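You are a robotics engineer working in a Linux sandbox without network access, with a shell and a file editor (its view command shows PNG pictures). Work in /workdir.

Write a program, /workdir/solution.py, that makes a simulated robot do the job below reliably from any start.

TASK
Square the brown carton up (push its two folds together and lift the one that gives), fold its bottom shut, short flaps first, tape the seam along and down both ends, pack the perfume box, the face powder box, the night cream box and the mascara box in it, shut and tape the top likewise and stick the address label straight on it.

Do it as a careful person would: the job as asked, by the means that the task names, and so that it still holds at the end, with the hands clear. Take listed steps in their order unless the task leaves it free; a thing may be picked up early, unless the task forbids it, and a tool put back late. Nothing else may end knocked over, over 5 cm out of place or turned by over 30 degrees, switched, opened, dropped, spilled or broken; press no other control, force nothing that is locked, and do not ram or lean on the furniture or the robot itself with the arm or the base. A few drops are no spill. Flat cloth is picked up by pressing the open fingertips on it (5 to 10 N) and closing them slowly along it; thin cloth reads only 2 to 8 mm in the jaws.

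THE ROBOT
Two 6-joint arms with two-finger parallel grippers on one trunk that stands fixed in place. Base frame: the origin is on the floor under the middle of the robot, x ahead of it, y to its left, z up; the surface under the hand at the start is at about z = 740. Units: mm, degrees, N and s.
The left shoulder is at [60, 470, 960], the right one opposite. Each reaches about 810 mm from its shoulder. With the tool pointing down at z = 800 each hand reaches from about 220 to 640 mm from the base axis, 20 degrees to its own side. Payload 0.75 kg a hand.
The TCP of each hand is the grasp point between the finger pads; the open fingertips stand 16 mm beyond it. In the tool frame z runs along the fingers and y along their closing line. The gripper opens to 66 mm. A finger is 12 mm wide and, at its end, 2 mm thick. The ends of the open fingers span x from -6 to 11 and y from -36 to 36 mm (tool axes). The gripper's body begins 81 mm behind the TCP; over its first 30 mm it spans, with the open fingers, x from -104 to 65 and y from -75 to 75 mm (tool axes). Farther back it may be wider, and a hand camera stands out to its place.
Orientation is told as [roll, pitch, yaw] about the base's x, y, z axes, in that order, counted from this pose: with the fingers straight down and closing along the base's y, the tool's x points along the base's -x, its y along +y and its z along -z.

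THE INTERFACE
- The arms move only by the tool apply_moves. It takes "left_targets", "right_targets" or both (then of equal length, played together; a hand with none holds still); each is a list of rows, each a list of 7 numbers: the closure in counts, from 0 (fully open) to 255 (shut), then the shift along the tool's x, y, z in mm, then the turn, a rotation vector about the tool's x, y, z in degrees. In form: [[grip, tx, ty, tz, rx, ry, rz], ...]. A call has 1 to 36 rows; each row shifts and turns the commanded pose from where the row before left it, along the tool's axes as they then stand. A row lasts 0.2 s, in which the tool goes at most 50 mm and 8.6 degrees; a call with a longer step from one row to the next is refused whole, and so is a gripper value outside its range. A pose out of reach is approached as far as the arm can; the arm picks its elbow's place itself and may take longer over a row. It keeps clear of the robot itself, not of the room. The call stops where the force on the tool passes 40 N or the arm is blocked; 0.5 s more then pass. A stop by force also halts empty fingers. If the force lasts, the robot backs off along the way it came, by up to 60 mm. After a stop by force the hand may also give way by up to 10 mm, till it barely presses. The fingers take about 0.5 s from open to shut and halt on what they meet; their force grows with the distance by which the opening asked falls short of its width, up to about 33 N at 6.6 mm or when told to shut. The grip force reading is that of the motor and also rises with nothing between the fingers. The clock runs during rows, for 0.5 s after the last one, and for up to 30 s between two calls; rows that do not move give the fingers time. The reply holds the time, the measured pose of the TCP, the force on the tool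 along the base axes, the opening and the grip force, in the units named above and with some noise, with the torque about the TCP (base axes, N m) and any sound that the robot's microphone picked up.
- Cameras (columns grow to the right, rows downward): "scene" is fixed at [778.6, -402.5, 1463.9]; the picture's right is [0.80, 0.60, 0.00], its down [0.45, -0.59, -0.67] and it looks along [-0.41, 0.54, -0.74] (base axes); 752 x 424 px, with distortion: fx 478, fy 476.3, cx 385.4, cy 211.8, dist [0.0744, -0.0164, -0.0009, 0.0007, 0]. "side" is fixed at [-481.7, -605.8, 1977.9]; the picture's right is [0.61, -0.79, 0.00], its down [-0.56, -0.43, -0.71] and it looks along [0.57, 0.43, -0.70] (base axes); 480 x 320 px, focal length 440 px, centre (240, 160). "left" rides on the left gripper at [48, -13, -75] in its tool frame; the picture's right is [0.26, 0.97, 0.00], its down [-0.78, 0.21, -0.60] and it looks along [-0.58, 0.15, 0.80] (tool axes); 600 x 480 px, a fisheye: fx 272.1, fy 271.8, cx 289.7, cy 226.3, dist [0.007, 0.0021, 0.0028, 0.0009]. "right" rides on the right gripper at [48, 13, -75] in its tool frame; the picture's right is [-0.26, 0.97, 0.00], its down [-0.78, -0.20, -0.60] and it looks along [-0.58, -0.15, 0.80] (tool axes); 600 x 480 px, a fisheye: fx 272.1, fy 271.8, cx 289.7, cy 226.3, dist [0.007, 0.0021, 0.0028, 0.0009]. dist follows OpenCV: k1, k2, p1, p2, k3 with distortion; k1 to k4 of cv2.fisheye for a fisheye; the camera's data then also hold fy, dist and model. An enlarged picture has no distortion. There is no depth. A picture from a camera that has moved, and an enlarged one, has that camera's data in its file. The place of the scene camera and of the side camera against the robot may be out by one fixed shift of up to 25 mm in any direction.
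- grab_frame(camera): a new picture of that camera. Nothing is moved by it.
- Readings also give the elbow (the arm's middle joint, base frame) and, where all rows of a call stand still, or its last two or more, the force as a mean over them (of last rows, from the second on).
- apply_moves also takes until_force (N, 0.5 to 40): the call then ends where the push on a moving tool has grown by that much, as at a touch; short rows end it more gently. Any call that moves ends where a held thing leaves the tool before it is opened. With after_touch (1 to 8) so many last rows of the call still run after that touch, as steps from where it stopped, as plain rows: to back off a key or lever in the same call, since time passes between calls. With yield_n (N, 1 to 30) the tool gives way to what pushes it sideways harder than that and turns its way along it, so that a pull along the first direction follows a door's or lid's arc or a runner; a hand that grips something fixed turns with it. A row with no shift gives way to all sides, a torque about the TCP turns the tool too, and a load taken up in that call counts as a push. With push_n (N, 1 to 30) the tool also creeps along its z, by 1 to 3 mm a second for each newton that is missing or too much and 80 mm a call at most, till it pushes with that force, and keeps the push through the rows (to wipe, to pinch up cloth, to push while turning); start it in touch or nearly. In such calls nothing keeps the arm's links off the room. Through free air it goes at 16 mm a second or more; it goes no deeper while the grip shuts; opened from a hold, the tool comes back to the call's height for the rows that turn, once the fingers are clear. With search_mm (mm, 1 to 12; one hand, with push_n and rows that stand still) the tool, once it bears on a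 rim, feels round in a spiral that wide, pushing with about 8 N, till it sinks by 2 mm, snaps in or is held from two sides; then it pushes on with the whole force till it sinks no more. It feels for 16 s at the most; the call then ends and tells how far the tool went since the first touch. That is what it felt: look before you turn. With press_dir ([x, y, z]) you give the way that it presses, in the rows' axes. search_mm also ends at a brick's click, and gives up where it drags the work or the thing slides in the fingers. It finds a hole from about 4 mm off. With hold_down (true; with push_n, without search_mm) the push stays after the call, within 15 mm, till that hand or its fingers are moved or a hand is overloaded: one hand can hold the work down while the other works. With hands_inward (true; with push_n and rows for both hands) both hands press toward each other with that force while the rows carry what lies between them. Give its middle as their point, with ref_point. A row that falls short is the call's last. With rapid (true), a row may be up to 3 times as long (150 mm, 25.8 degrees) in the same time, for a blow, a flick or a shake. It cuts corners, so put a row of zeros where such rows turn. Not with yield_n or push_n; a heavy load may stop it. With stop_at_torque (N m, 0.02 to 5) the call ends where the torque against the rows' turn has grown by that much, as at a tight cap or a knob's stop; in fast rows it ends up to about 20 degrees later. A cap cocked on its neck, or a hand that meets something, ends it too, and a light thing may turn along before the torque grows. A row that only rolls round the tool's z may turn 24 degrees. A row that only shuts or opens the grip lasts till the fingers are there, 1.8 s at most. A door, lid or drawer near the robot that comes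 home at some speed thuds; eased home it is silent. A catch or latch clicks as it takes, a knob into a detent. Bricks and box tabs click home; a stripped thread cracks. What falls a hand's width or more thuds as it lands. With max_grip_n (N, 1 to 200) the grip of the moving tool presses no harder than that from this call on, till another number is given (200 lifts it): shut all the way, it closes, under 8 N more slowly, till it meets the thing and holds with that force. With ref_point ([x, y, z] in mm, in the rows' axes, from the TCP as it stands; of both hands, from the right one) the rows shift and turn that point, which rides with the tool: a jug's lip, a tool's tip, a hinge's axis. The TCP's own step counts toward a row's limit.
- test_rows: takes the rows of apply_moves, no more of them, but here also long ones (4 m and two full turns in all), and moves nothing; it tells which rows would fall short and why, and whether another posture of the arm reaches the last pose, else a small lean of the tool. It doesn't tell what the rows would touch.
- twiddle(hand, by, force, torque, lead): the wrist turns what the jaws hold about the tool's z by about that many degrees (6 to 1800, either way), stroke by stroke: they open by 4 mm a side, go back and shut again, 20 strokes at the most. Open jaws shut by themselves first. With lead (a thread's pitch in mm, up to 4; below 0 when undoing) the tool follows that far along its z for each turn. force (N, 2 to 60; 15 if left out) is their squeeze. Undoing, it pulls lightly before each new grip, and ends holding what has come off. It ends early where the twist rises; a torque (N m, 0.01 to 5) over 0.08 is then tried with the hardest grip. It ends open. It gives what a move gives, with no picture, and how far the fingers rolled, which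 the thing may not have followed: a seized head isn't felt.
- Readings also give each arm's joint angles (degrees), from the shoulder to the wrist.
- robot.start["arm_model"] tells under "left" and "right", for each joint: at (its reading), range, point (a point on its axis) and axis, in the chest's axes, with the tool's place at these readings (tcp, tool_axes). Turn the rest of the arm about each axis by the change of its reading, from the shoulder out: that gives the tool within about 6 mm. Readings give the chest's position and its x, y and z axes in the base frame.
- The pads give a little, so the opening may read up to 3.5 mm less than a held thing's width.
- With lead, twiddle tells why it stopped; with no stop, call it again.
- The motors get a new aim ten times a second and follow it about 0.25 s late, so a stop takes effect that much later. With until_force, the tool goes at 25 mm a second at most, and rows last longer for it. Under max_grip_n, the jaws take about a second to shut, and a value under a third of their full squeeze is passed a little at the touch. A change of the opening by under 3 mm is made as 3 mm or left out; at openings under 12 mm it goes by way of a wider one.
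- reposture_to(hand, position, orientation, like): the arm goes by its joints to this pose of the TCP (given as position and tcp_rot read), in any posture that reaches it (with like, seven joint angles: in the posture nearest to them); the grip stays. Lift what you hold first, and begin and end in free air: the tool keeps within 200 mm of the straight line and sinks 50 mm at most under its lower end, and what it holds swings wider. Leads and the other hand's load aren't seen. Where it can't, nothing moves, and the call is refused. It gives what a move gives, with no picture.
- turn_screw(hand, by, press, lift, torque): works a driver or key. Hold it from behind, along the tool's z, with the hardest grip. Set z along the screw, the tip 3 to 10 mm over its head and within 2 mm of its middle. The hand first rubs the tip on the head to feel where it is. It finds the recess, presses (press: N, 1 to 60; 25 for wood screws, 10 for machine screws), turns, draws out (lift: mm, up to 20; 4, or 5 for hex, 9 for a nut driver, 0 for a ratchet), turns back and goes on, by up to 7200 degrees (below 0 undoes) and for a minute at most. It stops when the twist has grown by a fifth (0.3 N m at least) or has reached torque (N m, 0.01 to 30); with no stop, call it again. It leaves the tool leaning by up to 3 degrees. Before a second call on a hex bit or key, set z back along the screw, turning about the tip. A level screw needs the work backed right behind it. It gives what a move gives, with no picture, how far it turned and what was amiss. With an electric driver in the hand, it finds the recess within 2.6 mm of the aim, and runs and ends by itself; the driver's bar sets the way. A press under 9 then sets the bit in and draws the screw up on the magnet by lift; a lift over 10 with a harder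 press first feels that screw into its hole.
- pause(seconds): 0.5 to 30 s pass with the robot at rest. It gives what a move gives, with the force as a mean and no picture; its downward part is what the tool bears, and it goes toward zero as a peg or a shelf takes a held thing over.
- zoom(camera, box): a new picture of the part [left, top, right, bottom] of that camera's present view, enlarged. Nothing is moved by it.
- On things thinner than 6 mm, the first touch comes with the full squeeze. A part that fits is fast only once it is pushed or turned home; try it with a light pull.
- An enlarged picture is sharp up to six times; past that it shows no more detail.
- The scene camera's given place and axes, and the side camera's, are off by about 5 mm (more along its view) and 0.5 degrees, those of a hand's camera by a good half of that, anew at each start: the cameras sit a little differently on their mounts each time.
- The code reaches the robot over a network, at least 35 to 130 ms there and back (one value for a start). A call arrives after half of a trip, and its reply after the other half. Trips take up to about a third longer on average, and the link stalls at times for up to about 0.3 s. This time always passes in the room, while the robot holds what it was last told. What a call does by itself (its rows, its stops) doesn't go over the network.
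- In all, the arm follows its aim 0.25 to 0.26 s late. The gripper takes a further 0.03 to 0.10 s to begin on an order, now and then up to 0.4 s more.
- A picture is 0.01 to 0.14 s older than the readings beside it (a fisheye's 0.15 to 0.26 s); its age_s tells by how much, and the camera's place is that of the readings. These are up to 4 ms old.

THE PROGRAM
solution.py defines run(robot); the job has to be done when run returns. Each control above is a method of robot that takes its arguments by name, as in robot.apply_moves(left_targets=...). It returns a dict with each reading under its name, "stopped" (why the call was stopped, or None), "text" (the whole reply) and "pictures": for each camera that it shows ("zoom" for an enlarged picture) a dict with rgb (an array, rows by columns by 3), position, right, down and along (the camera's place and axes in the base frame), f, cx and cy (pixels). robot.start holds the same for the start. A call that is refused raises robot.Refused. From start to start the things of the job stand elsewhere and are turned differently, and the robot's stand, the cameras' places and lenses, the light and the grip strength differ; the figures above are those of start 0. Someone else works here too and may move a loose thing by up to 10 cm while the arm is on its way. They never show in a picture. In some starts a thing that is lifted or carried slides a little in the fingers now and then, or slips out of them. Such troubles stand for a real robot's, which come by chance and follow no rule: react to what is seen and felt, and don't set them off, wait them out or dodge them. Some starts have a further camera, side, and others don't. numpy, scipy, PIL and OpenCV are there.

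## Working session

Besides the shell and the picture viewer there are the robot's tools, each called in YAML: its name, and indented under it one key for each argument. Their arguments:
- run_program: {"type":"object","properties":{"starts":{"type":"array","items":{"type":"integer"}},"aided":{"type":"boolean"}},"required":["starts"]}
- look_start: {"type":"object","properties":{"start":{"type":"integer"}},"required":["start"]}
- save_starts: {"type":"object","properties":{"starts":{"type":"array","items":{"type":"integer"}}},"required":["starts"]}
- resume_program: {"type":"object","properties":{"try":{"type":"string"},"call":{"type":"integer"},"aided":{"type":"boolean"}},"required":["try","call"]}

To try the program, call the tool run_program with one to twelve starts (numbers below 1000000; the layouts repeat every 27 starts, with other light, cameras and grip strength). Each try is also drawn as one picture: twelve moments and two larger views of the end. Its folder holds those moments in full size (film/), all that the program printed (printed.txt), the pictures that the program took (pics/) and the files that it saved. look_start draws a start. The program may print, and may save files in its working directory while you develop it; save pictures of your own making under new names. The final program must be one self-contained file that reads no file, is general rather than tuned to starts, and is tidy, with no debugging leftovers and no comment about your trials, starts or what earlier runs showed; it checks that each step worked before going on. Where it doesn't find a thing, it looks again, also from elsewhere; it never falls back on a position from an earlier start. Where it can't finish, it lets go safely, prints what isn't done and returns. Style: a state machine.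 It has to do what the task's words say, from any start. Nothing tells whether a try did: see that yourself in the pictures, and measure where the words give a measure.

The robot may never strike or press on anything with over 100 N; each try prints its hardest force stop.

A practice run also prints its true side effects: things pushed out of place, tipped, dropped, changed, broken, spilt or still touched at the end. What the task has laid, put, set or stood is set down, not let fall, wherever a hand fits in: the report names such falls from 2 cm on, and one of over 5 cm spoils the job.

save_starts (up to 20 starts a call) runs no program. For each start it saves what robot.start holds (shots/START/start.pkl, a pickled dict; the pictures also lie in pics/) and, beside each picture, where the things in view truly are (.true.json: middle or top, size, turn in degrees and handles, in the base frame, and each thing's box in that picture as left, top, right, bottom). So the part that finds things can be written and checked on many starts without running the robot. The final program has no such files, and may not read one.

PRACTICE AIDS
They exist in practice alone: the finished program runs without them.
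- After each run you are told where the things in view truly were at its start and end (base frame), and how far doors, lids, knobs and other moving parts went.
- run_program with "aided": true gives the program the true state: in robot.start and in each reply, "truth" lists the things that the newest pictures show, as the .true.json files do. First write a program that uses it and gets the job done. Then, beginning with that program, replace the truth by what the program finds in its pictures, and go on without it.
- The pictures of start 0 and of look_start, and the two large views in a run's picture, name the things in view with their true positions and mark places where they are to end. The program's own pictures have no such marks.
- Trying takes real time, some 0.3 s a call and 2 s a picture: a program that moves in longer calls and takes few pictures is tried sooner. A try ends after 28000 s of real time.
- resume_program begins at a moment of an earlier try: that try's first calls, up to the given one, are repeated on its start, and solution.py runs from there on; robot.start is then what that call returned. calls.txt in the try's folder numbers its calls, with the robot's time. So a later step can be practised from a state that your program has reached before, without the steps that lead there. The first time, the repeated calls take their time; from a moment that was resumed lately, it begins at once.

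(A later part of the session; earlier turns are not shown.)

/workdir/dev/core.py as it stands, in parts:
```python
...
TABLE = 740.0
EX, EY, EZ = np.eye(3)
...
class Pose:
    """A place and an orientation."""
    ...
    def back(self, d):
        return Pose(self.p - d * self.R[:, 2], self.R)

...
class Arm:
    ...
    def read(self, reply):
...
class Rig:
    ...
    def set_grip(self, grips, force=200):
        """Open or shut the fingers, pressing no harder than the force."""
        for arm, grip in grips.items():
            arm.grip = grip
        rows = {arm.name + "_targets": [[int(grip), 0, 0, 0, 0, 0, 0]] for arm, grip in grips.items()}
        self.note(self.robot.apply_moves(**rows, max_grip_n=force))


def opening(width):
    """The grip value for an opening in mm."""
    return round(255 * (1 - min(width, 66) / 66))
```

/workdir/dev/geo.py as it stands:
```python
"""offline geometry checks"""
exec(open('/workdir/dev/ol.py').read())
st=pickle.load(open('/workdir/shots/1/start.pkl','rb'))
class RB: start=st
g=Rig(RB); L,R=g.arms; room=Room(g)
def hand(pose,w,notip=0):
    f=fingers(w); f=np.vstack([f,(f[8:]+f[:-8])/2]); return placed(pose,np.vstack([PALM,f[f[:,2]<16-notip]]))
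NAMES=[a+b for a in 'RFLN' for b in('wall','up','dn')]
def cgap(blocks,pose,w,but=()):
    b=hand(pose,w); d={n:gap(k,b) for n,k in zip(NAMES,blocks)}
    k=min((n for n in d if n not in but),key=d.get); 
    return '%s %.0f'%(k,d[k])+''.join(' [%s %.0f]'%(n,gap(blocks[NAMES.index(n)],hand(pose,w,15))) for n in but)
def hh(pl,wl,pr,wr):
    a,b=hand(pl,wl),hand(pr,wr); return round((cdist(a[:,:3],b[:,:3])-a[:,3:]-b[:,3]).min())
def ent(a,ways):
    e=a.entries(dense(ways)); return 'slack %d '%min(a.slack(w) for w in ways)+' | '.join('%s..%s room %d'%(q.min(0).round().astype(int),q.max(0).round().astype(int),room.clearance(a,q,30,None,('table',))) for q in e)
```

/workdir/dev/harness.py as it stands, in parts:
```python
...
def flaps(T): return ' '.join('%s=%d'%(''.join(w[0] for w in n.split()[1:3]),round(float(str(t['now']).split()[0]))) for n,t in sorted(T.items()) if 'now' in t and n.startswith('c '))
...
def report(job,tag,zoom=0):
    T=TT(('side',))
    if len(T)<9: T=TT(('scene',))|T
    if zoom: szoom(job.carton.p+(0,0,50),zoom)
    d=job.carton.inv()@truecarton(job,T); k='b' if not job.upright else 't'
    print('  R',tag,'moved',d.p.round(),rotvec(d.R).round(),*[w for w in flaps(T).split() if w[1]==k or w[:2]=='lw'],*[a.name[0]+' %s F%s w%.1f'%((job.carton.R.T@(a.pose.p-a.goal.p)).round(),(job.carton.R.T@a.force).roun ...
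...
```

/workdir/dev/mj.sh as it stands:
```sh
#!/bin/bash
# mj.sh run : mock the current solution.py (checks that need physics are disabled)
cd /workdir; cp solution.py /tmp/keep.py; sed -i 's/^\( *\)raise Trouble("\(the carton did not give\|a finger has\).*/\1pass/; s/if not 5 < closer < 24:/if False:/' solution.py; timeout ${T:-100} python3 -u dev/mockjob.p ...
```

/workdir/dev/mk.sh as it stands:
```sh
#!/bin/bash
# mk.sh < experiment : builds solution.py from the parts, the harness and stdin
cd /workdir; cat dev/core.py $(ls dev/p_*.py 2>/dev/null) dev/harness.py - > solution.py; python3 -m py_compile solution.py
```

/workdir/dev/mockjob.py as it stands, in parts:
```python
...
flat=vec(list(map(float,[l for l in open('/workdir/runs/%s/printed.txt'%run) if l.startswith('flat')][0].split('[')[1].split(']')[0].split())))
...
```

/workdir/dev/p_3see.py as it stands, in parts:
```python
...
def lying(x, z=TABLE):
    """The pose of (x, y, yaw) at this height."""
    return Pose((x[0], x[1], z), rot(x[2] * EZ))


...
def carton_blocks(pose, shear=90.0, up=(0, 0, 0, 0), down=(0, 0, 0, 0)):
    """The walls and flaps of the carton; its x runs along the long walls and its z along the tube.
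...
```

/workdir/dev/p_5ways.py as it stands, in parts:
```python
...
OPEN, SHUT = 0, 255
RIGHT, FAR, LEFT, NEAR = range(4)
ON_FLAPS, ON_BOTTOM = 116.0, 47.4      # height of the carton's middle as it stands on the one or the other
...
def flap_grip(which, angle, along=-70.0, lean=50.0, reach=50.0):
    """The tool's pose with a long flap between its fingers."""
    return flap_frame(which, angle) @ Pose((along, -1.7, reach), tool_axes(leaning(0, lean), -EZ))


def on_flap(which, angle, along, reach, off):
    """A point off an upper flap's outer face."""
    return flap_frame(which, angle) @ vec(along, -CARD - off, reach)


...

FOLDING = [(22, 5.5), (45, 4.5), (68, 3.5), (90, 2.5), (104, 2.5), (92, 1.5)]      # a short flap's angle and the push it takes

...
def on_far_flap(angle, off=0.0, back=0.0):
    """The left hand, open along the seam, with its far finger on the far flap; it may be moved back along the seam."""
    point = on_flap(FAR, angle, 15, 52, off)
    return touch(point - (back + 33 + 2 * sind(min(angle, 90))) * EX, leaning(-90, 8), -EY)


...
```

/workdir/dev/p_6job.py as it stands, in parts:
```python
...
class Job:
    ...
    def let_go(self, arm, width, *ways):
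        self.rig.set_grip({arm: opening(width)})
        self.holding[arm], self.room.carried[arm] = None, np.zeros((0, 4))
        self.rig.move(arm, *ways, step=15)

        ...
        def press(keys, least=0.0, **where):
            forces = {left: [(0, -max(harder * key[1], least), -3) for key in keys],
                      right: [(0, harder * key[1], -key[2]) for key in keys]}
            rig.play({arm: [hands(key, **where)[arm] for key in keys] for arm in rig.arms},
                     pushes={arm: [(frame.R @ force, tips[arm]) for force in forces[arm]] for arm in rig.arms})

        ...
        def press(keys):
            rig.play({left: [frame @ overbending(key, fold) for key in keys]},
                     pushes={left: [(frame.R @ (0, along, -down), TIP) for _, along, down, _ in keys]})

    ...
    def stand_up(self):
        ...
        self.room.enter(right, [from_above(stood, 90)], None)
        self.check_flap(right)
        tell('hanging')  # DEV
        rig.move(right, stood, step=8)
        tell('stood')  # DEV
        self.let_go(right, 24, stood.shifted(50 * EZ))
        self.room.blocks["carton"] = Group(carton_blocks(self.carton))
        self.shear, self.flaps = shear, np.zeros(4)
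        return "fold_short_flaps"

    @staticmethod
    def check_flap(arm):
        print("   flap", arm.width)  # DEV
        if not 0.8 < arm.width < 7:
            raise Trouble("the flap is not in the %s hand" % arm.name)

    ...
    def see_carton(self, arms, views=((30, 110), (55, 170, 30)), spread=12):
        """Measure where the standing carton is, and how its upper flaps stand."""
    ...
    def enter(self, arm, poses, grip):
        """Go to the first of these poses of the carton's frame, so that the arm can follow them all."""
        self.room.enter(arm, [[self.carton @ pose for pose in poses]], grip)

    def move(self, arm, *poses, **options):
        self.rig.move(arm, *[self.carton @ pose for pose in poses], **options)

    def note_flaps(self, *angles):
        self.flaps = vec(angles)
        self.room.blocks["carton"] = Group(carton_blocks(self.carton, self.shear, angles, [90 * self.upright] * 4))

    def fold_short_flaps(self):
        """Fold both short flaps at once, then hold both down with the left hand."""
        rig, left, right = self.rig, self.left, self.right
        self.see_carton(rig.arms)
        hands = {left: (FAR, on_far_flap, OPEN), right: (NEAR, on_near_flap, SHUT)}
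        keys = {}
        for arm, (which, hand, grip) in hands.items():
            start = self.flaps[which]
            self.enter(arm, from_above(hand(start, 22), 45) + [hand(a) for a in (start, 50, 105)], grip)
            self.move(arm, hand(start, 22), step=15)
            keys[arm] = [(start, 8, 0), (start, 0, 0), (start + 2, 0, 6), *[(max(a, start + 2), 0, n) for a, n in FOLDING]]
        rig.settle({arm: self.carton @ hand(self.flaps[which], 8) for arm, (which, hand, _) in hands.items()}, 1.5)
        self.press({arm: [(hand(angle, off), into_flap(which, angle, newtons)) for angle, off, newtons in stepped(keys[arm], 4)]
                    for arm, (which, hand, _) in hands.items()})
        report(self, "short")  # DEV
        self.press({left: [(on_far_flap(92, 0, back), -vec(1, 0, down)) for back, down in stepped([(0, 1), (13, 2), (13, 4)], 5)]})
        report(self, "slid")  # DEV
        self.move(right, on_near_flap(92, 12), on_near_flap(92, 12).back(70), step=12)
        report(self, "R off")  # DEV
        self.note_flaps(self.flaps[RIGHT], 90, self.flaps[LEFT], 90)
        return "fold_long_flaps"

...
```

```bash
cd /workdir; cat dev/p_3see.py; cat dev/p_1cam.py
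```

```text
# ---------------------------------------------------------------- seeing

ANY = (-9, 9)
COLOURS = {    # ranges of warmth, greenness and brightness, as logarithms against the table's
    "table": ((-0.1, 0.1), (-0.05, 0.05), (-0.9, 0.35)),
    "card": ((0.55, 1.6), (-0.1, 0.2), (-1.6, 9)),
    "purple": ((-0.15, 0.33), (-9, -0.25), (-2, 9)),
    "pink": ((0.25, 0.75), (-0.55, -0.08), (-0.8, 9)),
    "blue": ((-9, -0.25), (-0.25, 0.02), (-2, 9)),
    "grey": ((0.11, 0.5), (-0.1, 0.06), ANY),
    "dark": ((-0.4, 0.6), (-0.2, 0.2), (-9, -0.6)),
    "white": ((0.13, 0.45), (-0.08, 0.05), (0.1, 9)),
    "red": ((0.75, 9), (-9, -0.22), (-2, 9)),
    "orange": ((1.02, 9), (-0.2, 0.4), (-1.6, 9))}
CORNERS = vec([(x, y, z) for x in (-0.5, 0.5) for y in (-0.5, 0.5) for z in (-0.5, 0.5)])
EDGES = np.array([(i, i | bit) for i in range(8) for bit in (1, 2, 4) if not i & bit])


def corners(blocks):
    return np.vstack([b.pose @ (CORNERS * b.size) for b in blocks])


def hits(blocks, eye, points):
    """Which of the rays from the eye through these points meet a block."""
    met = np.zeros(len(points), bool)
    for b in blocks:
        start, way = (eye - b.pose.p) @ b.pose.R, (points - eye) @ b.pose.R + 1e-9
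        t = (b.size / 2 * vec(-1, 1)[:, None, None] - start) / way
        met |= np.maximum(t.min(0).max(1), 0) < t.max(0).min(1)
    return met


class Sight(View):
    """A hand camera's picture, sorted by colour; its place follows the arm's calibration."""

    def __init__(self, picture, arm):
        super().__init__(picture)
        self.arm, self.q, self.mount = arm, arm.q, arm.reading.inv() @ self.pose
        self.rgb = cv2.GaussianBlur(self.rgb.astype(np.float32), (0, 0), 0.7)
        tone = np.log(self.rgb + 4) @ np.float32([[1, -0.5, 1 / 3], [0, 1, 1 / 3], [-1, -0.5, 1 / 3]])
        bluish = cv2.inRange(tone, (-0.5, -0.04, 4.3), (-0.13, 0.09, 5.6)) > 0
        if bluish.mean() > 0.02:
            arm.table_tone = np.median(tone[bluish], 0)
        self.tone = tone - arm.table_tone.astype(np.float32)
        self.masks = {}
        self.hidden = np.zeros(self.rgb.shape[:2], np.uint8)
        for finger in (fingers(arm.width)[side::2, :3] for side in (0, 1)):
            outline = cv2.convexHull(np.int32(self.project(finger, self.mount)))
            cv2.polylines(cv2.fillConvexPoly(self.hidden, outline, 1), [outline], True, 1, 12)
        self.place()

    def place(self):
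        mount = self.mount.turned(self.arm.skew[3:], self.mount.p).shifted(self.arm.skew[:3])
        self.pose = self.arm.fk(self.q + self.arm.offset) @ mount

    def mask(self, colour):
        """1 where the picture has this colour; "not table" is all but the table."""
        if colour.startswith("not "):
            return 1 - self.mask(colour[4:])
        if colour not in self.masks:
            self.masks[colour] = np.float32(cv2.inRange(self.tone, *zip(*COLOURS[colour])) > 0)
        return self.masks[colour]

    def shows(self, colour, points):
        return self.pick(self.mask(colour), self.project(points))

    def rim(self, blocks, pitch):
        """Points on the blocks' outline as seen from here: (corner, corner, share) and the outward directions."""
        c = corners(blocks)
        ends = (EDGES + 8 * np.arange(len(blocks))[:, None, None]).reshape(-1, 2)
        counts = (np.linalg.norm(c[ends[:, 0]] - c[ends[:, 1]], axis=1) / pitch).astype(int)
        a, b = np.repeat(ends, counts, axis=0).T
        t = np.concatenate([(np.arange(n) + 0.5) / max(n, 1) for n in counts])[:, None]
        points = c[a] + t * (c[b] - c[a])
        side = np.cross(c[b] - c[a], points - self.pose.p)
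        side /= np.linalg.norm(side, axis=1, keepdims=True) + 1e-9
        met = [hits(blocks, self.pose.p, points + d * side) for d in (-0.2, 0.2)]
        keep = met[0] != met[1]
        keep[keep] = ~hits(blocks, self.pose.p, points[keep] + (5 * np.where(met[0], 1, -1)[:, None] * side)[keep])
        return a[keep], b[keep], t[keep], (np.where(met[0], 1, -1)[:, None] * side)[keep]


class Match:
    """The edges that a picture shows near the outline of some blocks."""

    def __init__(self, sight, blocks, colour, reach, pitch=5.0, behind="table"):
        a, b, t, outward = sight.rim(blocks, pitch)
        c = corners(blocks)
        points = c[a] + t * (c[b] - c[a])
        self.sight, self.doubts = sight, 0
        self.a, self.b, self.t, self.pixels, self.normals = a[:0], b[:0], t[:0], np.zeros((0, 2)), np.zeros((0, 2))
        if not len(a):
            return
        pixels = sight.project(points)
        per_mm = sight.project(points + outward) - pixels
        along = sight.project(points + 1e-3 * (c[b] - c[a])) - pixels
        normal = along[:, ::-1] * (1, -1) / (np.linalg.norm(along, axis=1, keepdims=True) + 1e-12)
        scale = np.sum(per_mm * normal, 1, keepdims=True)
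        normal, scale = normal * np.sign(scale), np.abs(scale) + 1e-6
        steps = np.linspace(-1, 1, 41)
        line = pixels[:, None] + (np.maximum(reach * scale, 2.5) * steps)[..., None] * normal[:, None]

        def beside(image, px):
            return sight.pick(image, line + px * normal[:, None])

        inside, outside = beside(sight.mask(colour), -2.5), beside(sight.mask(behind), 3)
        step = np.linalg.norm(beside(sight.rgb, -1) - beside(sight.rgb, 1), axis=-1)
        strength = step * (inside > 0.5) * (outside > 0.5) * (1 - 0.5 * steps ** 2)
        best = strength.argmax(1)
        near = step ** 4 * (np.abs(line - line[np.arange(len(a)), best][:, None]).max(-1) < 1.6) + 1e-9
        size = sight.rgb.shape[1::-1]
        seen = np.all((line[:, [0, -1]] > 4) & (line[:, [0, -1]] < vec(size) - 4), axis=(1, 2))
        seen &= sight.pick(sight.hidden, pixels) == 0
        found = seen & (strength.max(1) > 12)
        self.doubts = np.sum(seen & ~found & (beside(sight.mask(behind), -3)[:, 20] > 0.5))
        if not colour.startswith("not "):
            self.doubts += np.sum(seen & ~found & (beside(sight.mask(colour), 3)[:, 20] > 0.5))
        self.a, self.b, self.t = a[found], b[found], t[found]
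        self.pixels = (np.sum(line * near[..., None], 1) / near.sum(1, keepdims=True))[found]
        self.normals = (normal / scale)[found]

    def misses(self, c):
        """How far, in mm, the outline of blocks with these corners lies outside the edges found."""
        return np.sum((self.sight.project(c[self.a] + self.t * (c[self.b] - c[self.a])) - self.pixels) * self.normals, 1)


def softened(misses, scale):
    """Residuals in which what lies far off counts little."""
    return np.sign(misses) * scale * np.sqrt(np.log1p((misses / scale) ** 2))


def fit(sights, shape, guess, spread, colour, reaches=(10, 6, 3), pitch=5.0, behind="table"):
    """Fit the numbers of shape(numbers), a list of blocks, to the pictures.

    Returns them, the share of the visible outline that agrees, and their standard errors."""
    x, guess, spread = vec(guess), vec(guess), vec(spread)
    for reach in reaches:
        matches = [Match(s, shape(x), colour, reach, pitch, behind) for s in sights]

        def residuals(x):
            c = corners(shape(x))
            return np.concatenate([softened(m.misses(c), reach / 3) / 3 for m in matches] + [(x - guess) / spread])

        result = least_squares(residuals, x, x_scale=spread, diff_step=None, max_nfev=8, xtol=1e-4, ftol=1e-3)
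        x = result.x
    misses = np.abs(np.concatenate([m.misses(corners(shape(x))) for m in matches]))
    share = np.sum(misses < 2.2) / (len(misses) + sum(m.doubts for m in matches) + 3)
    return x, share, np.sqrt(np.diag(np.linalg.inv(result.jac.T @ result.jac)))


def scan(score, origin, pitch, size, yaws=range(0, 180, 6), ring=10.0):
    """The best place (x, y, yaw) and its worth for a rectangle on a map that is high inside it and low round it."""
    n = int(np.hypot(*size) / 2 / pitch + ring / pitch) + 1
    grid = np.stack(np.meshgrid(*[np.arange(-n, n + 1) * pitch] * 2, indexing="ij"), -1)
    best = (-np.inf, None)
    for yaw in yaws:
        out = (np.abs(grid @ rot(yaw * EZ)[:2, :2]) - vec(size) / 2).max(-1)
        inner, band = out < 0, (out > 2) & (out < 2 + ring)
        worth = cv2.filter2D(score, -1, np.float32(inner / inner.sum() - 0.5 * band / band.sum()), borderType=cv2.BORDER_CONSTANT)
        at = np.unravel_index(worth.argmax(), worth.shape)
        if worth[at] > best[0]:
            best = worth[at], vec(*(vec(origin[:2]) + pitch * vec(at)), yaw)
    return best[1], best[0]


def level(origin, extent, pitch, z):
    """A level grid of points."""
    x, y = np.meshgrid(*[o + np.arange(0, e, pitch) for o, e in zip(origin, extent)], indexing="ij")
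    return np.stack([x, y, np.full_like(x, z)], -1)


def lying(x, z=TABLE):
    """The pose of (x, y, yaw) at this height."""
    return Pose((x[0], x[1], z), rot(x[2] * EZ))


def place_of(pose):
    """The (x, y, yaw) of a level pose."""
    return vec(*pose.p[:2], np.degrees(np.arctan2(pose.R[1, 0], pose.R[0, 0])))


def solid(sights, points, views=1):
    """1 at the points through which fewer than so many pictures show the table."""
    return np.float32(sum(s.shows("table", points) > 0.9 for s in sights) < views)


# ---------------------------------------------------------------- the carton

LENGTH, WIDTH, FLAP, CARD, SLIT = 200.0, 140.0, 70.0, 4.0, 6.0
LONG_HINGE, SHORT_HINGE = 46.0, 42.0      # from the middle of a wall to the hinges of its flaps


def carton_blocks(pose, shear=90.0, up=(0, 0, 0, 0), down=(0, 0, 0, 0)):
    """The walls and flaps of the carton; its x runs along the long walls and its z along the tube.

    The flaps' angles go round it: right (-y), far (+x), left, near."""
    slant = vec(cosd(shear), sind(shear), 0) * WIDTH / 2
    hinges = [-EX * LENGTH / 2 - slant, EX * LENGTH / 2 - slant, EX * LENGTH / 2 + slant, -EX * LENGTH / 2 + slant]
    blocks = []
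    for i, (a, b) in enumerate(zip(hinges, hinges[1:] + hinges[:1])):
        along, length, half = unit(b - a), (LENGTH, WIDTH)[i % 2], (LONG_HINGE, SHORT_HINGE)[i % 2]
        wall = pose @ Pose((a + b) / 2, np.stack([along, cross(EZ, along), EZ], 1))
        blocks.append(Block(wall @ Pose((0, -1.7, 0)), (length, CARD, 2 * half)))
        for end, angle in ((1, up[i]), (-1, down[i])):
            flap = wall @ Pose((0, 0, end * half), rot(-end * angle * EX))
            blocks.append(Block(flap @ Pose((0, -1.7, end * FLAP / 2)), (length - SLIT, CARD, FLAP)))
    return blocks


def lying_middle(pose, shear):
    """The middle of the carton that lies on a long wall, bottom flaps toward -x, upper long wall toward -y."""
    return pose @ Pose((0, WIDTH / 2 * (1 - cosd(shear)), 3.7 + WIDTH / 2 * sind(shear)), np.stack([EY, -EZ, -EX], 1))


def flat_carton(pose, shear=2.0):
    return carton_blocks(lying_middle(pose, shear), shear)


# ---------------------------------------------------------------- cameras

class View:
    """A picture with its lens and the place it was taken from."""

    def __init__(self, picture):
        self.rgb = picture["rgb"]
        u, _, vt = np.linalg.svd(vec([picture[k] for k in ("right", "down", "along")]).T)
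        self.pose = Pose(picture["position"], u @ vt)
        self.f = vec(picture["f"], picture.get("fy", picture["f"]))
        self.centre = vec(picture["cx"], picture["cy"])
        self.fisheye = picture.get("model") == "fisheye"
        self.dist = vec(list(picture.get("dist", ())) + [0] * 5)[:5]

    def bend(self, t):
        k, s = self.dist, t * t
        return 1 + s * (k[0] + s * (k[1] + s * (k[2] + s * k[3])))

    def warp(self, a, b):
        k1, k2, p1, p2, k3 = self.dist
        s = np.minimum(a * a + b * b, 2.0)
        return 1 + s * (k1 + s * (k2 + s * k3)), 2 * p1 * a * b + p2 * (s + 2 * a * a), p1 * (s + 2 * b * b) + 2 * p2 * a * b

    def project(self, points, pose=None):
        x, y, z = np.moveaxis((pose or self.pose).inv() @ points, -1, 0)
        if self.fisheye:
            r = np.hypot(x, y) + 1e-9
            t = np.arctan2(r, z)
            scale = t * self.bend(t) / r
            a, b = x * scale, y * scale
        else:
            a, b = x / np.maximum(z, 1e-3), y / np.maximum(z, 1e-3)
            gain, da, db = self.warp(a, b)
            a, b = a * gain + da, b * gain + db
        return np.stack([a, b], -1) * self.f + self.centre

    def rays(self, pixels):
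        a0, b0 = np.moveaxis((vec(pixels) - self.centre) / self.f, -1, 0)
        if self.fisheye:
            t = r = np.hypot(a0, b0) + 1e-9
            for _ in range(5):
                t = r / self.bend(t)
            d = np.stack([a0 * np.sin(t) / r, b0 * np.sin(t) / r, np.cos(t)], -1)
        else:
            a, b = a0, b0
            for _ in range(6):
                gain, da, db = self.warp(a, b)
                a, b = (a0 - da) / gain, (b0 - db) / gain
            d = np.stack([a, b, np.ones_like(a)], -1)
        return (d / np.linalg.norm(d, axis=-1, keepdims=True)) @ self.pose.R.T

    def on_level(self, pixels, z):
        d = self.rays(pixels)
        return self.pose.p + d * ((z - self.pose.p[2]) / d[..., 2:])

    def pick(self, image, pixels):
        """The image's values at these pixels."""
        p = np.asarray(pixels, np.float32)
        grid = p.reshape(-1, p.shape[-2] if p.ndim > 1 else 1, 2)
        return cv2.remap(image, grid, None, cv2.INTER_LINEAR).reshape(p.shape[:-1] + image.shape[2:])
```

```bash
cd /workdir; cat > /tmp/g1.py <<'E'
exec(open('/workdir/dev/geo.py').read())
def creasing(which,a,along,lean,reach=52): 
    s=which-2
    return flap_grip(which,a,-s*along,s*lean,reach)
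for up,z,sp in ((0,ON_FLAPS,0),(1,ON_BOTTOM,-30)):
  C=lying((389,80,26),TABLE+z)
  for along,lean in ((0,10),(10,10),(10,18),(0,18),(-10,18)):
    for which in (FAR,NEAR):
      out=[]
      for a in (0,30,45,55):
        fl=[sp,0,sp,0]; fl[which]=a
        if which==NEAR: fl[FAR]=26
        B=carton_blocks(Pose(),90,fl,[90*up]*4)
        out.append(cgap(B,creasing(which,a,along,lean),4,(NAMES[3*which+1],)).split(' [')[0])
      print(up,along,lean,which,out,ent(L,[C@creasing(which,a,along,lean) for a in (0,55)]))
E
python3 /tmp/g1.py
```

```text
0 0 10 1 ['Lup 38', 'Lup 11', 'Lup 4', 'Lup 1'] slack 60 [ 38  26  63 -64  58 -27]..[61 33 90  5 75 26] room 155
0 0 10 3 ['Lup 38', 'Lup 11', 'Fup 2', 'Lup 1'] slack 86 [ 38  22  73   1  67 -33]..[61 39 81 53 89 -3] room 138
0 10 10 1 ['Lup 31', 'Lup 11', 'Lup 0', 'Lup 0'] slack 68 [ 37  25  66 -65  57 -28]..[61 31 93  5 74 27] room 152
0 10 10 3 ['Lup 31', 'Lup 11', 'Lup 0', 'Lup 0'] slack 95 [ 37  20  76   1  66 -35]..[61 37 84 53 88 -3] room 135
0 10 18 1 ['Lup 25', 'Lup 6', 'Lup -1', 'Lup -1'] slack 93 [ 36  20  76 -72  45 -31]..[ 60  26 101   9  62  33] room 149
0 10 18 3 ['Lup 25', 'Lup 6', 'Lup -1', 'Lup -1'] slack 121 [ 36  16  85   1  54 -39]..[61 33 92 58 80 -4] room 135
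0 0 18 1 ['Lup 29', 'Lup 3', 'Lup -2', 'Lup -2'] slack 85 [ 36  22  73 -71  46 -31]..[60 28 98  9 63 32] room 152
0 0 18 3 ['Lup 29', 'Lup 3', 'Lup -2', 'Lup -2'] slack 113 [ 37  17  82   1  55 -38]..[61 34 90 58 80 -4] room 138
0 -10 18 1 ['Lup 26', 'Lup 3', 'Lup -0', 'Lup -0'] slack 76 [ 37  24  70 -70  47 -30]..[60 30 95  9 65 30] room 156
0 -10 18 3 ['Lup 26', 'Lup 3', 'Lup -0', 'Lup -0'] slack 104 [ 37  19  79   1  56 -36]..[61 36 87 58 80 -4] room 141
1 0 10 1 ['Fwall 43', 'Lup 31', 'Lup 19', 'Lup 11'] slack 79 [ 38  32  71 -69  49 -28]..[61 37 92  5 64 36] room 129
1 0 10 3 ['Nwall 43', 'Lup 31', 'Fup 2', 'Fup 5'] slack 92 [ 38  27  75   1  56 -40]..[61 46 88 54 83 -3] room 101
1 10 10 1 ['Fwall 43', 'Lup 24', 'Lup 11', 'Lup 2'] slack 88 [ 37  30  74 -70  48 -29]..[61 36 95  5 63 37] room 124
1 10 10 3 ['Nwall 43', 'Lup 24', 'Fup 2', 'Lup 2'] slack 101 [ 37  25  79   1  55 -42]..[61 44 91 54 83 -3] room 97
1 10 18 1 ['Lup 36', 'Lup 11', 'Lup 0', 'Lup -0'] slack 113 [ 36  26  82 -80  37 -34]..[ 60  32 102  11  52  46] room 122
1 10 18 3 ['Lup 36', 'Lup 11', 'Lup 0', 'Lup -0'] slack 128 [ 36  21  87   1  43 -47]..[61 40 99 60 75 -4] room 96
1 0 18 1 ['Lup 39', 'Lup 20', 'Lup 9', 'Lup 1'] slack 104 [ 36  28  80 -79  38 -33]..[ 60  34 100  10  53  44] room 125
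1 0 18 3 ['Lup 39', 'Lup 20', 'Fup 2', 'Lup 1'] slack 119 [ 37  22  84   1  44 -46]..[61 41 96 60 75 -4] room 99
1 -10 18 1 ['Fwall 42', 'Lup 28', 'Lup 18', 'Lup 9'] slack 96 [ 37  29  77 -78  39 -32]..[60 35 97 10 54 42] room 127
1 -10 18 3 ['Nwall 42', 'Lup 28', 'Fup 2', 'Fup 5'] slack 110 [ 37  24  82   1  45 -44]..[61 43 93 60 76 -4] room 103
```

```bash
cd /workdir; sed -i 's/for along,lean in .*/for along,lean in ((0,0),(-10,0),(-15,5),(-20,0),(0,-8)):/; s/reach=52/reach=56/; s/(0,30,45,55)/(0,30,40,50)/; s/(0,55)/(0,50)/; s/fl\[FAR\]=26/fl[FAR]=22/' /tmp/g1.py; sed -i 's/return flap_grip(which,a,-s\*along,s\*lean,reach)/return flap_frame(which,a)@Pose((-s*along,-1.7,reach),tool_axes(leaning(0,s*lean),-s*EX))/' /tmp/g1.py; python3 /tmp/g1.py
```

```text
0 0 0 1 ['Lup 49', 'Lup 24', 'Lup 7', 'Lup 2'] slack 28 [ 39  32  46 -53  73 -25]..[61 42 78  0 92 15] room 172
0 0 0 3 ['Lup 49', 'Lup 24', 'Lup 7', 'Lup 2'] slack 54 [ 40  29  60   0  82 -26]..[61 44 69 45 98 -3] room 141
0 -10 0 1 ['Rup 46', 'Lup 26', 'Lup 14', 'Lup 12'] slack 19 [ 40  35  41 -52  74 -24]..[61 45 74  0 95 14] room 175
0 -10 0 3 ['Rup 46', 'Lup 26', 'Lup 14', 'Fup 4'] slack 45 [ 40  31  56   0  84 -25]..[ 61  46  65  45 100  -3] room 144
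0 -15 5 1 ['Rup 44', 'Lup 21', 'Lup 11', 'Lup 8'] slack 30 [ 39  32  48 -54  67 -25]..[60 41 79  2 87 16] room 174
0 -15 5 3 ['Rup 44', 'Lup 21', 'Lup 11', 'Fup 2'] slack 57 [ 40  29  62   0  77 -27]..[61 43 69 47 94 -3] room 145
0 -20 0 1 ['Rup 36', 'Rup 26', 'Rup 22', 'Rup 6'] slack 11 [ 40  37  33 -52  75 -24]..[61 49 71  0 98 12] room 173
0 -20 0 3 ['Rup 36', 'Rup 26', 'Fup 19', 'Fup 4'] slack 36 [ 41  34  51   0  86 -23]..[ 61  48  61  46 101  -3] room 147
0 0 -8 1 ['Fwall 49', 'Lup 34', 'Lup 19', 'Rup 9'] slack 5 [ 41  39  26 -50  84 -24]..[ 61  53  68  -3 109  11] room 162
0 0 -8 3 ['Nwall 49', 'Lup 34', 'Fup 18', 'Fup 1'] slack 30 [ 41  36  48   0  95 -22]..[ 61  50  58  43 109  -3] room 141
1 0 0 1 ['Fwall 50', 'Lup 49', 'Nup 38', 'Rup 23'] slack 47 [ 39  37  57 -55  65 -25]..[61 43 81  0 80 23] room 137
1 0 0 3 ['Nwall 50', 'Fup 45', 'Fup 19', 'Fup 4'] slack 63 [ 40  32  64   0  71 -33]..[61 49 76 44 92 -3] room 104
1 -10 0 1 ['Fwall 50', 'Fwall 49', 'Nup 38', 'Nup 25'] slack 38 [ 40  39  52 -55  66 -24]..[61 46 78  0 82 22] room 142
1 -10 0 3 ['Nwall 50', 'Fup 45', 'Fup 19', 'Fup 4'] slack 54 [ 40  34  60   0  73 -31]..[61 51 73 45 93 -3] room 108
1 -15 5 1 ['Fwall 48', 'Fwall 48', 'Nup 37', 'Nup 23'] slack 50 [ 39  37  58 -58  59 -25]..[60 43 82  2 75 24] room 141
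1 -15 5 3 ['Nwall 48', 'Fup 45', 'Fup 18', 'Fup 2'] slack 66 [ 40  32  65   0  66 -33]..[61 48 77 47 87 -3] room 109
1 -20 0 1 ['Fwall 50', 'Fwall 49', 'Nup 38', 'Rup 23'] slack 29 [ 40  41  47 -54  67 -24]..[61 48 74  0 84 20] room 146
1 -20 0 3 ['Nwall 50', 'Fup 45', 'Fup 19', 'Fup 4'] slack 45 [ 41  36  56   0  74 -29]..[61 53 69 45 94 -3] room 112
1 0 -8 1 ['Fwall 49', 'Fwall 49', 'Rup 36', 'Rup 17'] slack 23 [ 41  43  43 -51  76 -23]..[61 51 71 -3 93 18] room 143
1 0 -8 3 ['Nwall 49', 'Fup 45', 'Fup 18', 'Fup 1'] slack 38 [ 41  38  52   0  83 -28]..[ 61  55  66  41 102  -3] room 104
```

```bash
cd /workdir; cat dev/p_5yplan.py; cat dev/p_4scout.py | sed -n 1,140p
```

```text
# ---------------------------------------------------------------- sharing out the table

def station_work(left, right):
    """Each hand's poses at the station, in its frame, and the balls of the carton and the gun as they move there."""
    poses, things = {left: [], right: []}, []
    for middle, wide in ((Pose(ON_FLAPS * EZ), 0), (Pose(ON_BOTTOM * EZ), -35)):
        guns = [middle @ gun_at(*key) for key in TAPING]
        poses[left] += [gun @ GUN_GRIP for gun in guns]
        poses[left] += [middle @ p for p in (on_far_flap(0, 25), on_far_flap(108), on_left_flap(wide, 25), on_left_flap(90))]
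        poses[right] += [middle @ p for p in (on_near_flap(0, 25), on_near_flap(108), straddling(), beside_seam(),
                                              flap_grip(RIGHT, wide, lean=60), flap_grip(RIGHT, 65, lean=60))]
        things += carton_blocks(middle, up=(2 * wide, 0, 2 * wide, 0), down=(90 * bool(wide),) * 4)
        things += [block for gun in guns for block in gun_blocks(gun)]
    for share in np.linspace(0, 1, 9):
        things += carton_blocks(tipping(share), up=(90,) * 4)
        poses[left] += [tipping(share) @ tongs(left, 15), righting(share) @ righting_grip()]
        poses[right].append(tipping(share) @ tongs(right, 15))
    poses[left].append(righting(1) @ righting_grip(-70))
    poses[right].append(lifting_grip().shifted(ON_FLAPS * EZ))
    return poses, balls_of(things)


def squaring_work(left, right):
    """The same for squaring the carton and taking it up, in the frame of the flat carton."""
    poses = dict(zip((left, right), map(list, zip(*[squaring(key, folds=(178, -178)) for key in SQUARING]))))
    poses[left] += round_the_top()
    poses[right].append(lying_middle(Pose(), 90) @ lifting_grip())
    return poses, balls_of(flat_carton(Pose()) + flat_carton(Pose(), 135))


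class Work:
    """What a piece of work sweeps, to be tried at several places."""

    def __init__(self, poses, balls):
        self.poses = poses
        self.balls = thinned(np.vstack([balls] + [swept(p, 30) for p in poses.values()]))

    def at(self, place):
        return placed(lying(place), self.balls)

    def slack(self, place):
        frame = lying(place)
        return min(arm.slack(frame @ pose) for arm, poses in self.poses.items() for pose in poses)


class Plan:
    """Where the carton is squared, where it is packed, how it gets there and where the boxes wait."""

    def __init__(self, rig, room, edge, flat, gun):
        self.rig, self.room, self.edge = rig, room, edge
        packing, opening_up = Work(*station_work(*rig.arms)), Work(*squaring_work(*rig.arms))
        self.station = self.best(product(range(375, 490, 10), range(30, 200, 15), range(12, 50, 4)), (405, 70, 24),
                                 lambda x: self.station_margins(x, packing))
        self.square = self.best(product(range(450, 550, 10), range(-15, 125, 15), range(-20, 21, 5)), (490, 40, 0),
                                lambda x: self.square_margins(x, opening_up))
        self.slide = next((s for s in (0, 40, 80) if gap(room.blocks["wall"], self.gun_sweep(gun, s)) > 25), 120)
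        self.busy = np.vstack([packing.at(self.station), opening_up.at(self.square),
                               self.gun_sweep(gun, self.slide), self.drag_sweep(self.drag_stops(flat))])
        self.busy = self.busy[self.busy[:, 2] - self.busy[:, 3] < TABLE + 70]

    @staticmethod
    def best(places, liked, margins):
        """The place whose least margin is greatest, and that lies near the one liked."""
        def cost(x):
            return 0.04 * np.linalg.norm((vec(x) - liked) * (1, 1, 3))

        best, worth = None, -np.inf
        for place in sorted(places, key=cost):
            least = 15.0
            for margin in margins(vec(place)):
                least = min(least, margin)
                if least - cost(place) <= worth:
                    break
            else:
                best, worth = vec(place), least - cost(place)
        print("   best", best, vec(list(margins(best))).round(), Room.worst)  # DEV
        return best

    def station_margins(self, place, packing):
        left = self.rig.left
        near, far = (lying(place, TABLE + ON_FLAPS) @ gun_at(*TAPING[i]) @ GUN_GRIP for i in (1, 7))
        yield place[0] - self.edge - 65
        yield 545 - np.hypot(*left.wrist(far)[:2])      # farther out the shoulder does not lift the gun
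        yield 2 * (175 - min([np.abs(q - left.offset)[5] for q in left.postures(near)] + [180]))
        yield packing.slack(place) - 5
        yield self.room.free(packing.at(place))

    def square_margins(self, place, work):
        yield place[0] - self.edge - 95
        yield work.slack(place) - 20
        yield self.room.free(work.at(place))
        hand = lying_middle(lying(place), 85) @ held_wall(85) @ lifting_grip()
        yield 15 if self.rig.right.entries(dense([hand.shifted((-45, 0, 50)), hand.shifted(-45 * EX), hand, hand.shifted(130 * EZ)])) else -30

    @staticmethod
    def gun_sweep(gun, slide):
        poses = gun_rising(gun, slide)
        poses = poses[::3] + sample(poses[-1], [gun_aloft(gun)], 40, 15)
        return np.vstack([swept([p @ GUN_GRIP for p in poses], 66)] + [balls_of(gun_blocks(p)) for p in poses])

    @staticmethod
    def drag_sweep(stops):
        rim = shell(-116, 116, -172, 172, 10, 10, 15)
        rim = rim[(np.abs(rim[:, :2]) > (115, 171)).any(1)]
        return np.vstack([placed(lying(x), rim) for x in stepped(stops, 8)])

    def drag_stops(self, flat):
        """The places by way of which the flat carton gets to where it is squared."""
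        goal = vec(*self.square[:2], flat[2] + wrap(self.square[2] - flat[2]))

        def by_way_of(p):
            return [flat, vec(*p, flat[2]), vec(*p, goal[2]), goal]

        ways = [[flat, goal]] + [by_way_of(p) for p in product(np.arange(self.edge + 70, 560, 20), range(-80, 171, 25))]
        return max(ways, key=lambda way: min(self.room.free(self.drag_sweep(way), ("table", "carton", *BOXES)), 12)
                   - 0.02 * np.linalg.norm(np.diff(way, axis=0)[:, :2], axis=1).sum() - 0.3 * len(way))

    def waiting_room(self, name, place, lean=0):
        """By how much a box at this place keeps out of the work, and leaves the left hand room to set and take it."""
        left, foot, block = self.rig.left, lying(place), box_block(name, place)
        yield corners([block])[:, 0].min() - self.edge - 5
        yield left.slack(foot @ box_grip(name, 0)) - 25
        yield gap(block, self.busy)
        yield self.room.free(balls_of([block]), ("table", "carton", name)) - 8
        hands = [foot @ box_grip(name, max(lean, 15), turn) for turn in ([0] if lean else box_turns(name))]
        yield max(min(self.room.free(swept([hand], 66), ("table", "carton", name)),
                      max([q[4] - 10 for q in left.postures(hand) if abs(q[5]) < 160] + [-99])) for hand in hands)

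    def waiting_place(self, name, lean):
        places = [(x, y, bearing(self.rig.left, (x, y)) + turn)
                  for x, y, turn in product(range(250, 660, 15), range(120, 640, 15), (0, -40, 40, -80, 80))]
        return self.best(places, (330, 450, 0), lambda x: self.waiting_room(name, x, max(lean, 1)))


# ---------------------------------------------------------------- finding things

BOXES = {"perfume box": ("purple", vec(80, 46, 34)), "night cream box": ("blue", vec(50, 50, 36)),
         "face powder box": ("pink", vec(54, 54, 24)), "mascara box": ("grey", vec(85, 24, 22))}
LABEL, LABEL_Z = vec(40, 60, 0.2), TABLE + 75.5      # its x points off the feeder
GUN_Z = TABLE + 29      # the gun's frame: at its handle, x toward the nose, z up as it lies
AREA = vec(200, -560), vec(640, 1280)      # the part of the table that is mapped: corner and extent
PARK = vec(0, -20, 100, 0, 80, 0)
SURVEY = [(30, 60, 150), (30, 120, 120), (45, 90, -30), (45, 120, -30), (15, 150, -90),      # tilt, azimuth, roll
          (30, 150, -150), (30, -150, 180), (45, 180, 30)]
BESIDE = [(400, 320, 20, 150), (570, 320, 20, 150), (460, 500, 20, -150), (430, 580, 10, 180, -80), (620, 580, 15, 180, -80)]
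MISFIT = vec(1, 0.7, 0.8, 2, 1.2, 4, 2, 2, 2, 0.25, 0.25, 0.25)      # usual size of joint offsets and camera skew


def find_flat(sight):
    """The flat carton in a single picture: (x, y, yaw), the edges found and the share of them that agrees."""
    points = level(*AREA, 6.0, TABLE + 8)
    guess, _ = scan(sight.shows("card", points) - sight.shows("table", points), AREA[0], 6.0, (230, 340), ring=25)

    def shape(x):
        return flat_carton(lying(x, TABLE + x[3]) @ Pose(R=rot((x[4], x[5], 0))))

    x, share, _ = fit([sight], shape, np.r_[guess, 0, 0, 0], (20, 20, 8, 15, 4, 4), "card", (20, 12, 6, 3))
    return x[:3], Match(sight, shape(x), "card", 3), share


def turn_to_slit(sights, place):
    """Of the two ways round of the flat carton, the one whose dark slits the pictures show."""
    line = vec([(x, 30, 8) for x in (-105, -90, -75, -60, 60, 75, 90, 105)])
    across = line[:, None] + np.arange(-5, 6)[:, None] * EY

    def darkness(yaw):
        shades = [s.pick(s.tone, s.project(lying((*place[:2], yaw)) @ across))[..., 2] for s in sights]
        return np.median([np.ptp(shade, axis=1) for shade in shades])

    return vec(*place[:2], wrap(max((place[2], place[2] + 180), key=darkness)))


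def search_carton(sights, shape, guess):
    """The numbers for a shape of the carton, moved and turned to where the pictures show card and no table."""
    x = vec(guess)
    points = lying(x).inv() @ balls_of(shape(x))[::3, :3]

    def worth(place):
        there = lying(place) @ points
        return sum(np.mean(s.shows("card", there) - 4 * s.shows("table", there)) for s in sights)

    for pitch in (24.0, 8.0, 3.0):
        x[:3] = max((x[:3] + vec(step) * (pitch, pitch, pitch / 3) for step in product(range(-5, 6), repeat=3)
                     if pitch > 20 or np.abs(step).max() < 3), key=worth)
    return x


def calibrate(arms, sights):
    """Find the arms' joint offsets and camera skews from pictures of the flat carton.

    Returns the carton's place and, for each picture, the share of its outline that agrees."""
    places, matches, _ = zip(*[find_flat(s) for s in sights])
    yaws = vec(places)[:, 2]
    middle = min(yaws, key=lambda yaw: np.abs(wrap(yaws - yaw, 180)).sum())
    place = vec(*np.median(places, 0)[:2], middle)
    same_way = np.abs(wrap(yaws - middle)) < 90

    def settle(p):
        for arm, misfit in zip(arms, p[3:].reshape(2, 12) * MISFIT):
            arm.offset, arm.skew = np.split(misfit, 2)
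        for s in sights:
            s.place()
        return [corners(flat_carton(lying(place + p[:3] + (0, 0, turn)))) for turn in (180, 0)]

    def residuals(p, scale):
        ways = settle(p)
        return np.concatenate([softened(m.misses(ways[int(way)]), scale) / 2.5 for m, way in zip(matches, same_way)] + [p[3:]])

    p = np.zeros(27)
    for scale in (3.0, 1.5, 1.0):
        p = least_squares(residuals, p, args=(scale,), max_nfev=15).x
        settle(p)
        place, p[:3] = turn_to_slit(sights, place + p[:3]), 0
        shape, same_way = flat_carton(lying(place)), np.ones(len(sights), bool)
        matches = [Match(s, shape, "card", 3) for s in sights]
    return place, vec([np.sum(np.abs(m.misses(corners(shape))) < 1.5) / (len(m.a) + m.doubts + 10) for m in matches])


def table_ends(sights):
    """The x of the table's near edge and the y of its left end."""
    floor = level(*AREA, 4.0, TABLE)
    bare = solid(sights, floor, 2) == 0
    near = np.percentile(bare[:, np.abs(floor[0, :, 1]) < 400].argmax(0), 25)
    left = np.percentile(bare[int(near) + 5:int(near) + 80, ::-1].argmax(1), 15)
    return AREA[0][0] + 4 * near, floor[0, -1, 1] - 4 * left


def wall_beyond(end):
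    return Block(Pose((500, end + 115, 1000)), (2000, 200, 1000))


class Clutter:
    """All else on the table: what no picture could see through."""

    PITCH, LOW = 8.0, 112.0

    def __init__(self, sights, known, edge, end):
        floor = level(*AREA, self.PITCH, TABLE)
        taken = (solid(sights, floor, 2) > 0) & (floor[..., 0] > edge + 12) & (floor[..., 1] < end - 12)
        for block in known:
            taken &= block.distance(floor * (1, 1, 0) + (0, 0, block.pose.p[2])) > 6 + 0.4 * block.size[2]
        taken, height = binary_opening(taken, np.ones((2, 2))), np.zeros(taken.shape)
        for z in np.arange(8, self.LOW + 1, 8):
            taken &= solid(sights, floor + z * EZ, 2) > 0
            height[taken] = z + 4
        for i in range(1, len(height)):      # what is taller, like the poster, leans back
            height[i, taken[i]] = np.maximum(height[i - 1] + 2.4 * self.PITCH, 80)[taken[i]]
        self.height = height
        filled = height[..., None] > np.arange(0, 400, self.PITCH)
        self.field = np.float32(distance_transform_edt(~filled) - distance_transform_edt(filled) - 0.5 + filled) * self.PITCH

    def distance(self, points):
        cells = (points - (*AREA[0], TABLE)) / self.PITCH
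        beyond = np.linalg.norm(cells - np.clip(cells, 0, vec(self.field.shape) - 1), axis=-1)
        return map_coordinates(self.field, np.moveaxis(cells, -1, 0), order=1, mode="nearest") + beyond * self.PITCH


def box_block(name, place, z=TABLE):
    size = BOXES[name][1]
    return Block(lying(place, z + size[2] / 2), size)


def fit_box(name, sights, guess, z=TABLE):
    """Fit a box that stands on the table or, higher up, on the carton."""
    ground = "table" if z == TABLE else "card"
    return fit(sights, lambda x: [box_block(name, x, z)], guess, (10, 10, 15), "not " + ground, (9, 5, 3), 4.0, ground)


def find_box(name, sights, others, area):
    """Search the pictures for a box; returns its place and the share of its outline that agrees."""
    colour, size = BOXES[name]
    points = level(*area, 3.0, TABLE + size[2] / 2)
```

```bash
cd /workdir; python3 - <<'E'
import re
p='dev/p_5ways.py'; s=open(p).read()
s=s.replace('''def on_flap(which''','''CREASED, SPRUNG = 33.0, 14.0      # a short flap is first bent this far, and springs back to here


def creasing(which, angle):
    """The left hand on a short flap, leaning from its own side."""
    side = 1 if which == NEAR else -1
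    return flap_grip(which, angle, 10 * side, 13 * side, 56)


def on_flap(which''')
s=s.replace("FOLDING = [(22, 5.5), (45, 4.5), (68, 3.5), (90, 2.5), (104, 2.5), (92, 1.5)]","FOLDING = [(CREASED, 5), (50, 4.5), (68, 3.5), (90, 2.5), (104, 2.5), (92, 1.5)]")
open(p,'w').write(s)
p='dev/p_5yplan.py'; s=open(p).read()
s=s.replace("(on_far_flap(0, 25), on_far_flap(108), on_left","(creasing(FAR, 0), on_far_flap(SPRUNG, 25), on_far_flap(108), on_left")
open(p,'w').write(s)
p='dev/p_6job.py'; s=open(p).read()
s=s.replace('''        return "fold_short_flaps"

    @staticmethod''','''        return "crease_flaps"

    @staticmethod''')
s=s.replace('''    def fold_short_flaps(self):''','''    def crease_flaps(self):
        """Bend each short flap between the fingers; a push on them as they are would shear the carton flat."""
        rig, left = self.rig, self.left
        self.see_carton(rig.arms)
        for which in (FAR, NEAR):
            if self.flaps[which] > SPRUNG - 5:
                continue
            grips = [creasing(which, angle) for angle in np.r_[np.linspace(self.flaps[which], CREASED, 9), CREASED, 26, 20, SPRUNG]]
            self.enter(left, [grips[0].back(55), *grips, grips[-1].back(55)], opening(40))
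            self.move(left, grips[0], step=10)
            rig.set_grip({left: SHUT})
            self.check_flap(left)
            self.press({left: [(grip, -2 * EZ) for grip in grips]})
            report(self, "creased")  # DEV
            self.let_go(left, 26, self.carton @ grips[-1].back(55))
            self.note_flaps(*np.where(np.arange(4) == which, SPRUNG, self.flaps))
        return "fold_short_flaps"

    def fold_short_flaps(self):''')
s=s.replace("[(start, 8, 0), (start, 0, 0), (start + 2, 0, 6), *[(max(a, start + 2), 0, n) for a, n in FOLDING]]","[(start, 8, 0), (start, 0, 0), *[(max(a, start), 0, n) for a, n in FOLDING]]")
open(p,'w').write(s)
E
(echo "END='take_gun'"; cat dev/std.txt) | dev/mk.sh; T=200 dev/mj.sh 073_start6 | tail -32; cat dev/stubs.py | head -50
```

```text
   carton [467.  112.5  34.5] 1 [0. 0. 0.]
   enter left 0 [ 39.  25. 108.  -2.  34.   5.] [33. 37. 96.  1. 34. -3.] 80
   enter right 0 [51. 57. 47.  1. 63. -4.] [59. 58. 54. -1. 56.  4.] 67
   stroke [467.  112.5  34.5] [460. 105. -10.] (array([-0.,  0., -0.]), array([0., 0., 0.])) (array([-0. , -0. , -0.1]), array([0., 0., 0.]))
== drag (call 139, 252 s)
   carton [460. 105. -10.] 1 [ 0.  0. -0.]
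== square (call 150, 276 s)
   enter left 0 [  13.   33.   92.   28.   56. -103.] [   6.   47.   92.   54.   60. -130.] 14
   enter right 0 [38. 34. 97. 48. 31. 10.] [48. 52. 52. 36. 40. 38.] 14
   met 3 {'rests': array([4.3, 9.2]), 'folds': array([ 166., -176.])} [ 166.  -176.1] [4.2 9.1]
   16 -3.087109194890843 [ 4.2 42.8]
   closer 11.309126228190394 [ 4.9 74.3]
   top [166.   -2.3] [  7.4 140.2]
   over [ -0.  118.3 103.5]
== stand_up (call 165, 321 s)
   carton [460. 105. -10.  85.   0.] 1 [ 0.  0. -0.  0.  0.]
   enter right 0 [  79.   51.   74. -120.   54.   44.] [  74.   43.   72. -117.   45.   36.] 185
   enter right 0 [ 67.  24.  70. -36.  55.  55.] [ 67.  27.  82. -44.  44.  68.] 90
== crease_flaps (call 193, 382 s)
   carton [385. 105.  24.  85.   0.   0.   0.   0.] 1 [0. 0. 0. 0. 0. 0. 0. 0.]
   enter left 0 [ 35.  27.  63.   7.  79. -32.] [ 43.  19.  76.  -8.  67. -22.] 207
   enter left 0 [60. 13. 85.  2. 70. -7.] [ 50.  16.  82.  17.  74. -18.] 137
== fold_short_flaps (call 223, 435 s)
   carton [385. 105.  24.  85.   0.  14.   0.  14.] 1 [0. 0. 0. 0. 0. 0. 0. 0.]
   enter left 0 [ 37.  24.  66.   4.  83. 151.] [ 45.  22.  90.   3.  60. 157.] 182
   enter right 0 [ 82.  26.  75. -50.  58.  78.] [ 77.  40.  73. -56.  47.  85.] 74
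== fold_long_flaps (call 247, 488 s)
   enter right 0 [ 75.  15.  97. -55.  47.  83.] [ 88.  60.  43. -72.  97.  34.] 46
   enter left 0 [ 28.  -5. 113.  40.  59. -80.] [ 36.  13. 108.  46.  45. -85.] 174
   enter right 0 [ 49.  43.  48.  24.  54. -38.] [ 53.  56.  37.  22.  51. -34.] 155
== end at take_gun (call 271, 556 s)
--------------------------------------------------------------------------------------------------------------------------------------------------------------------------------------------------------
_sag=Arm.sag; Arm.sag=lambda s,q,push=None:_sag(s,q)
```

```bash
cd /workdir; (echo "END='take_gun'; FIRST='crease_flaps'"; cat dev/std.txt) | dev/mk.sh
```

```text
(no output)
```

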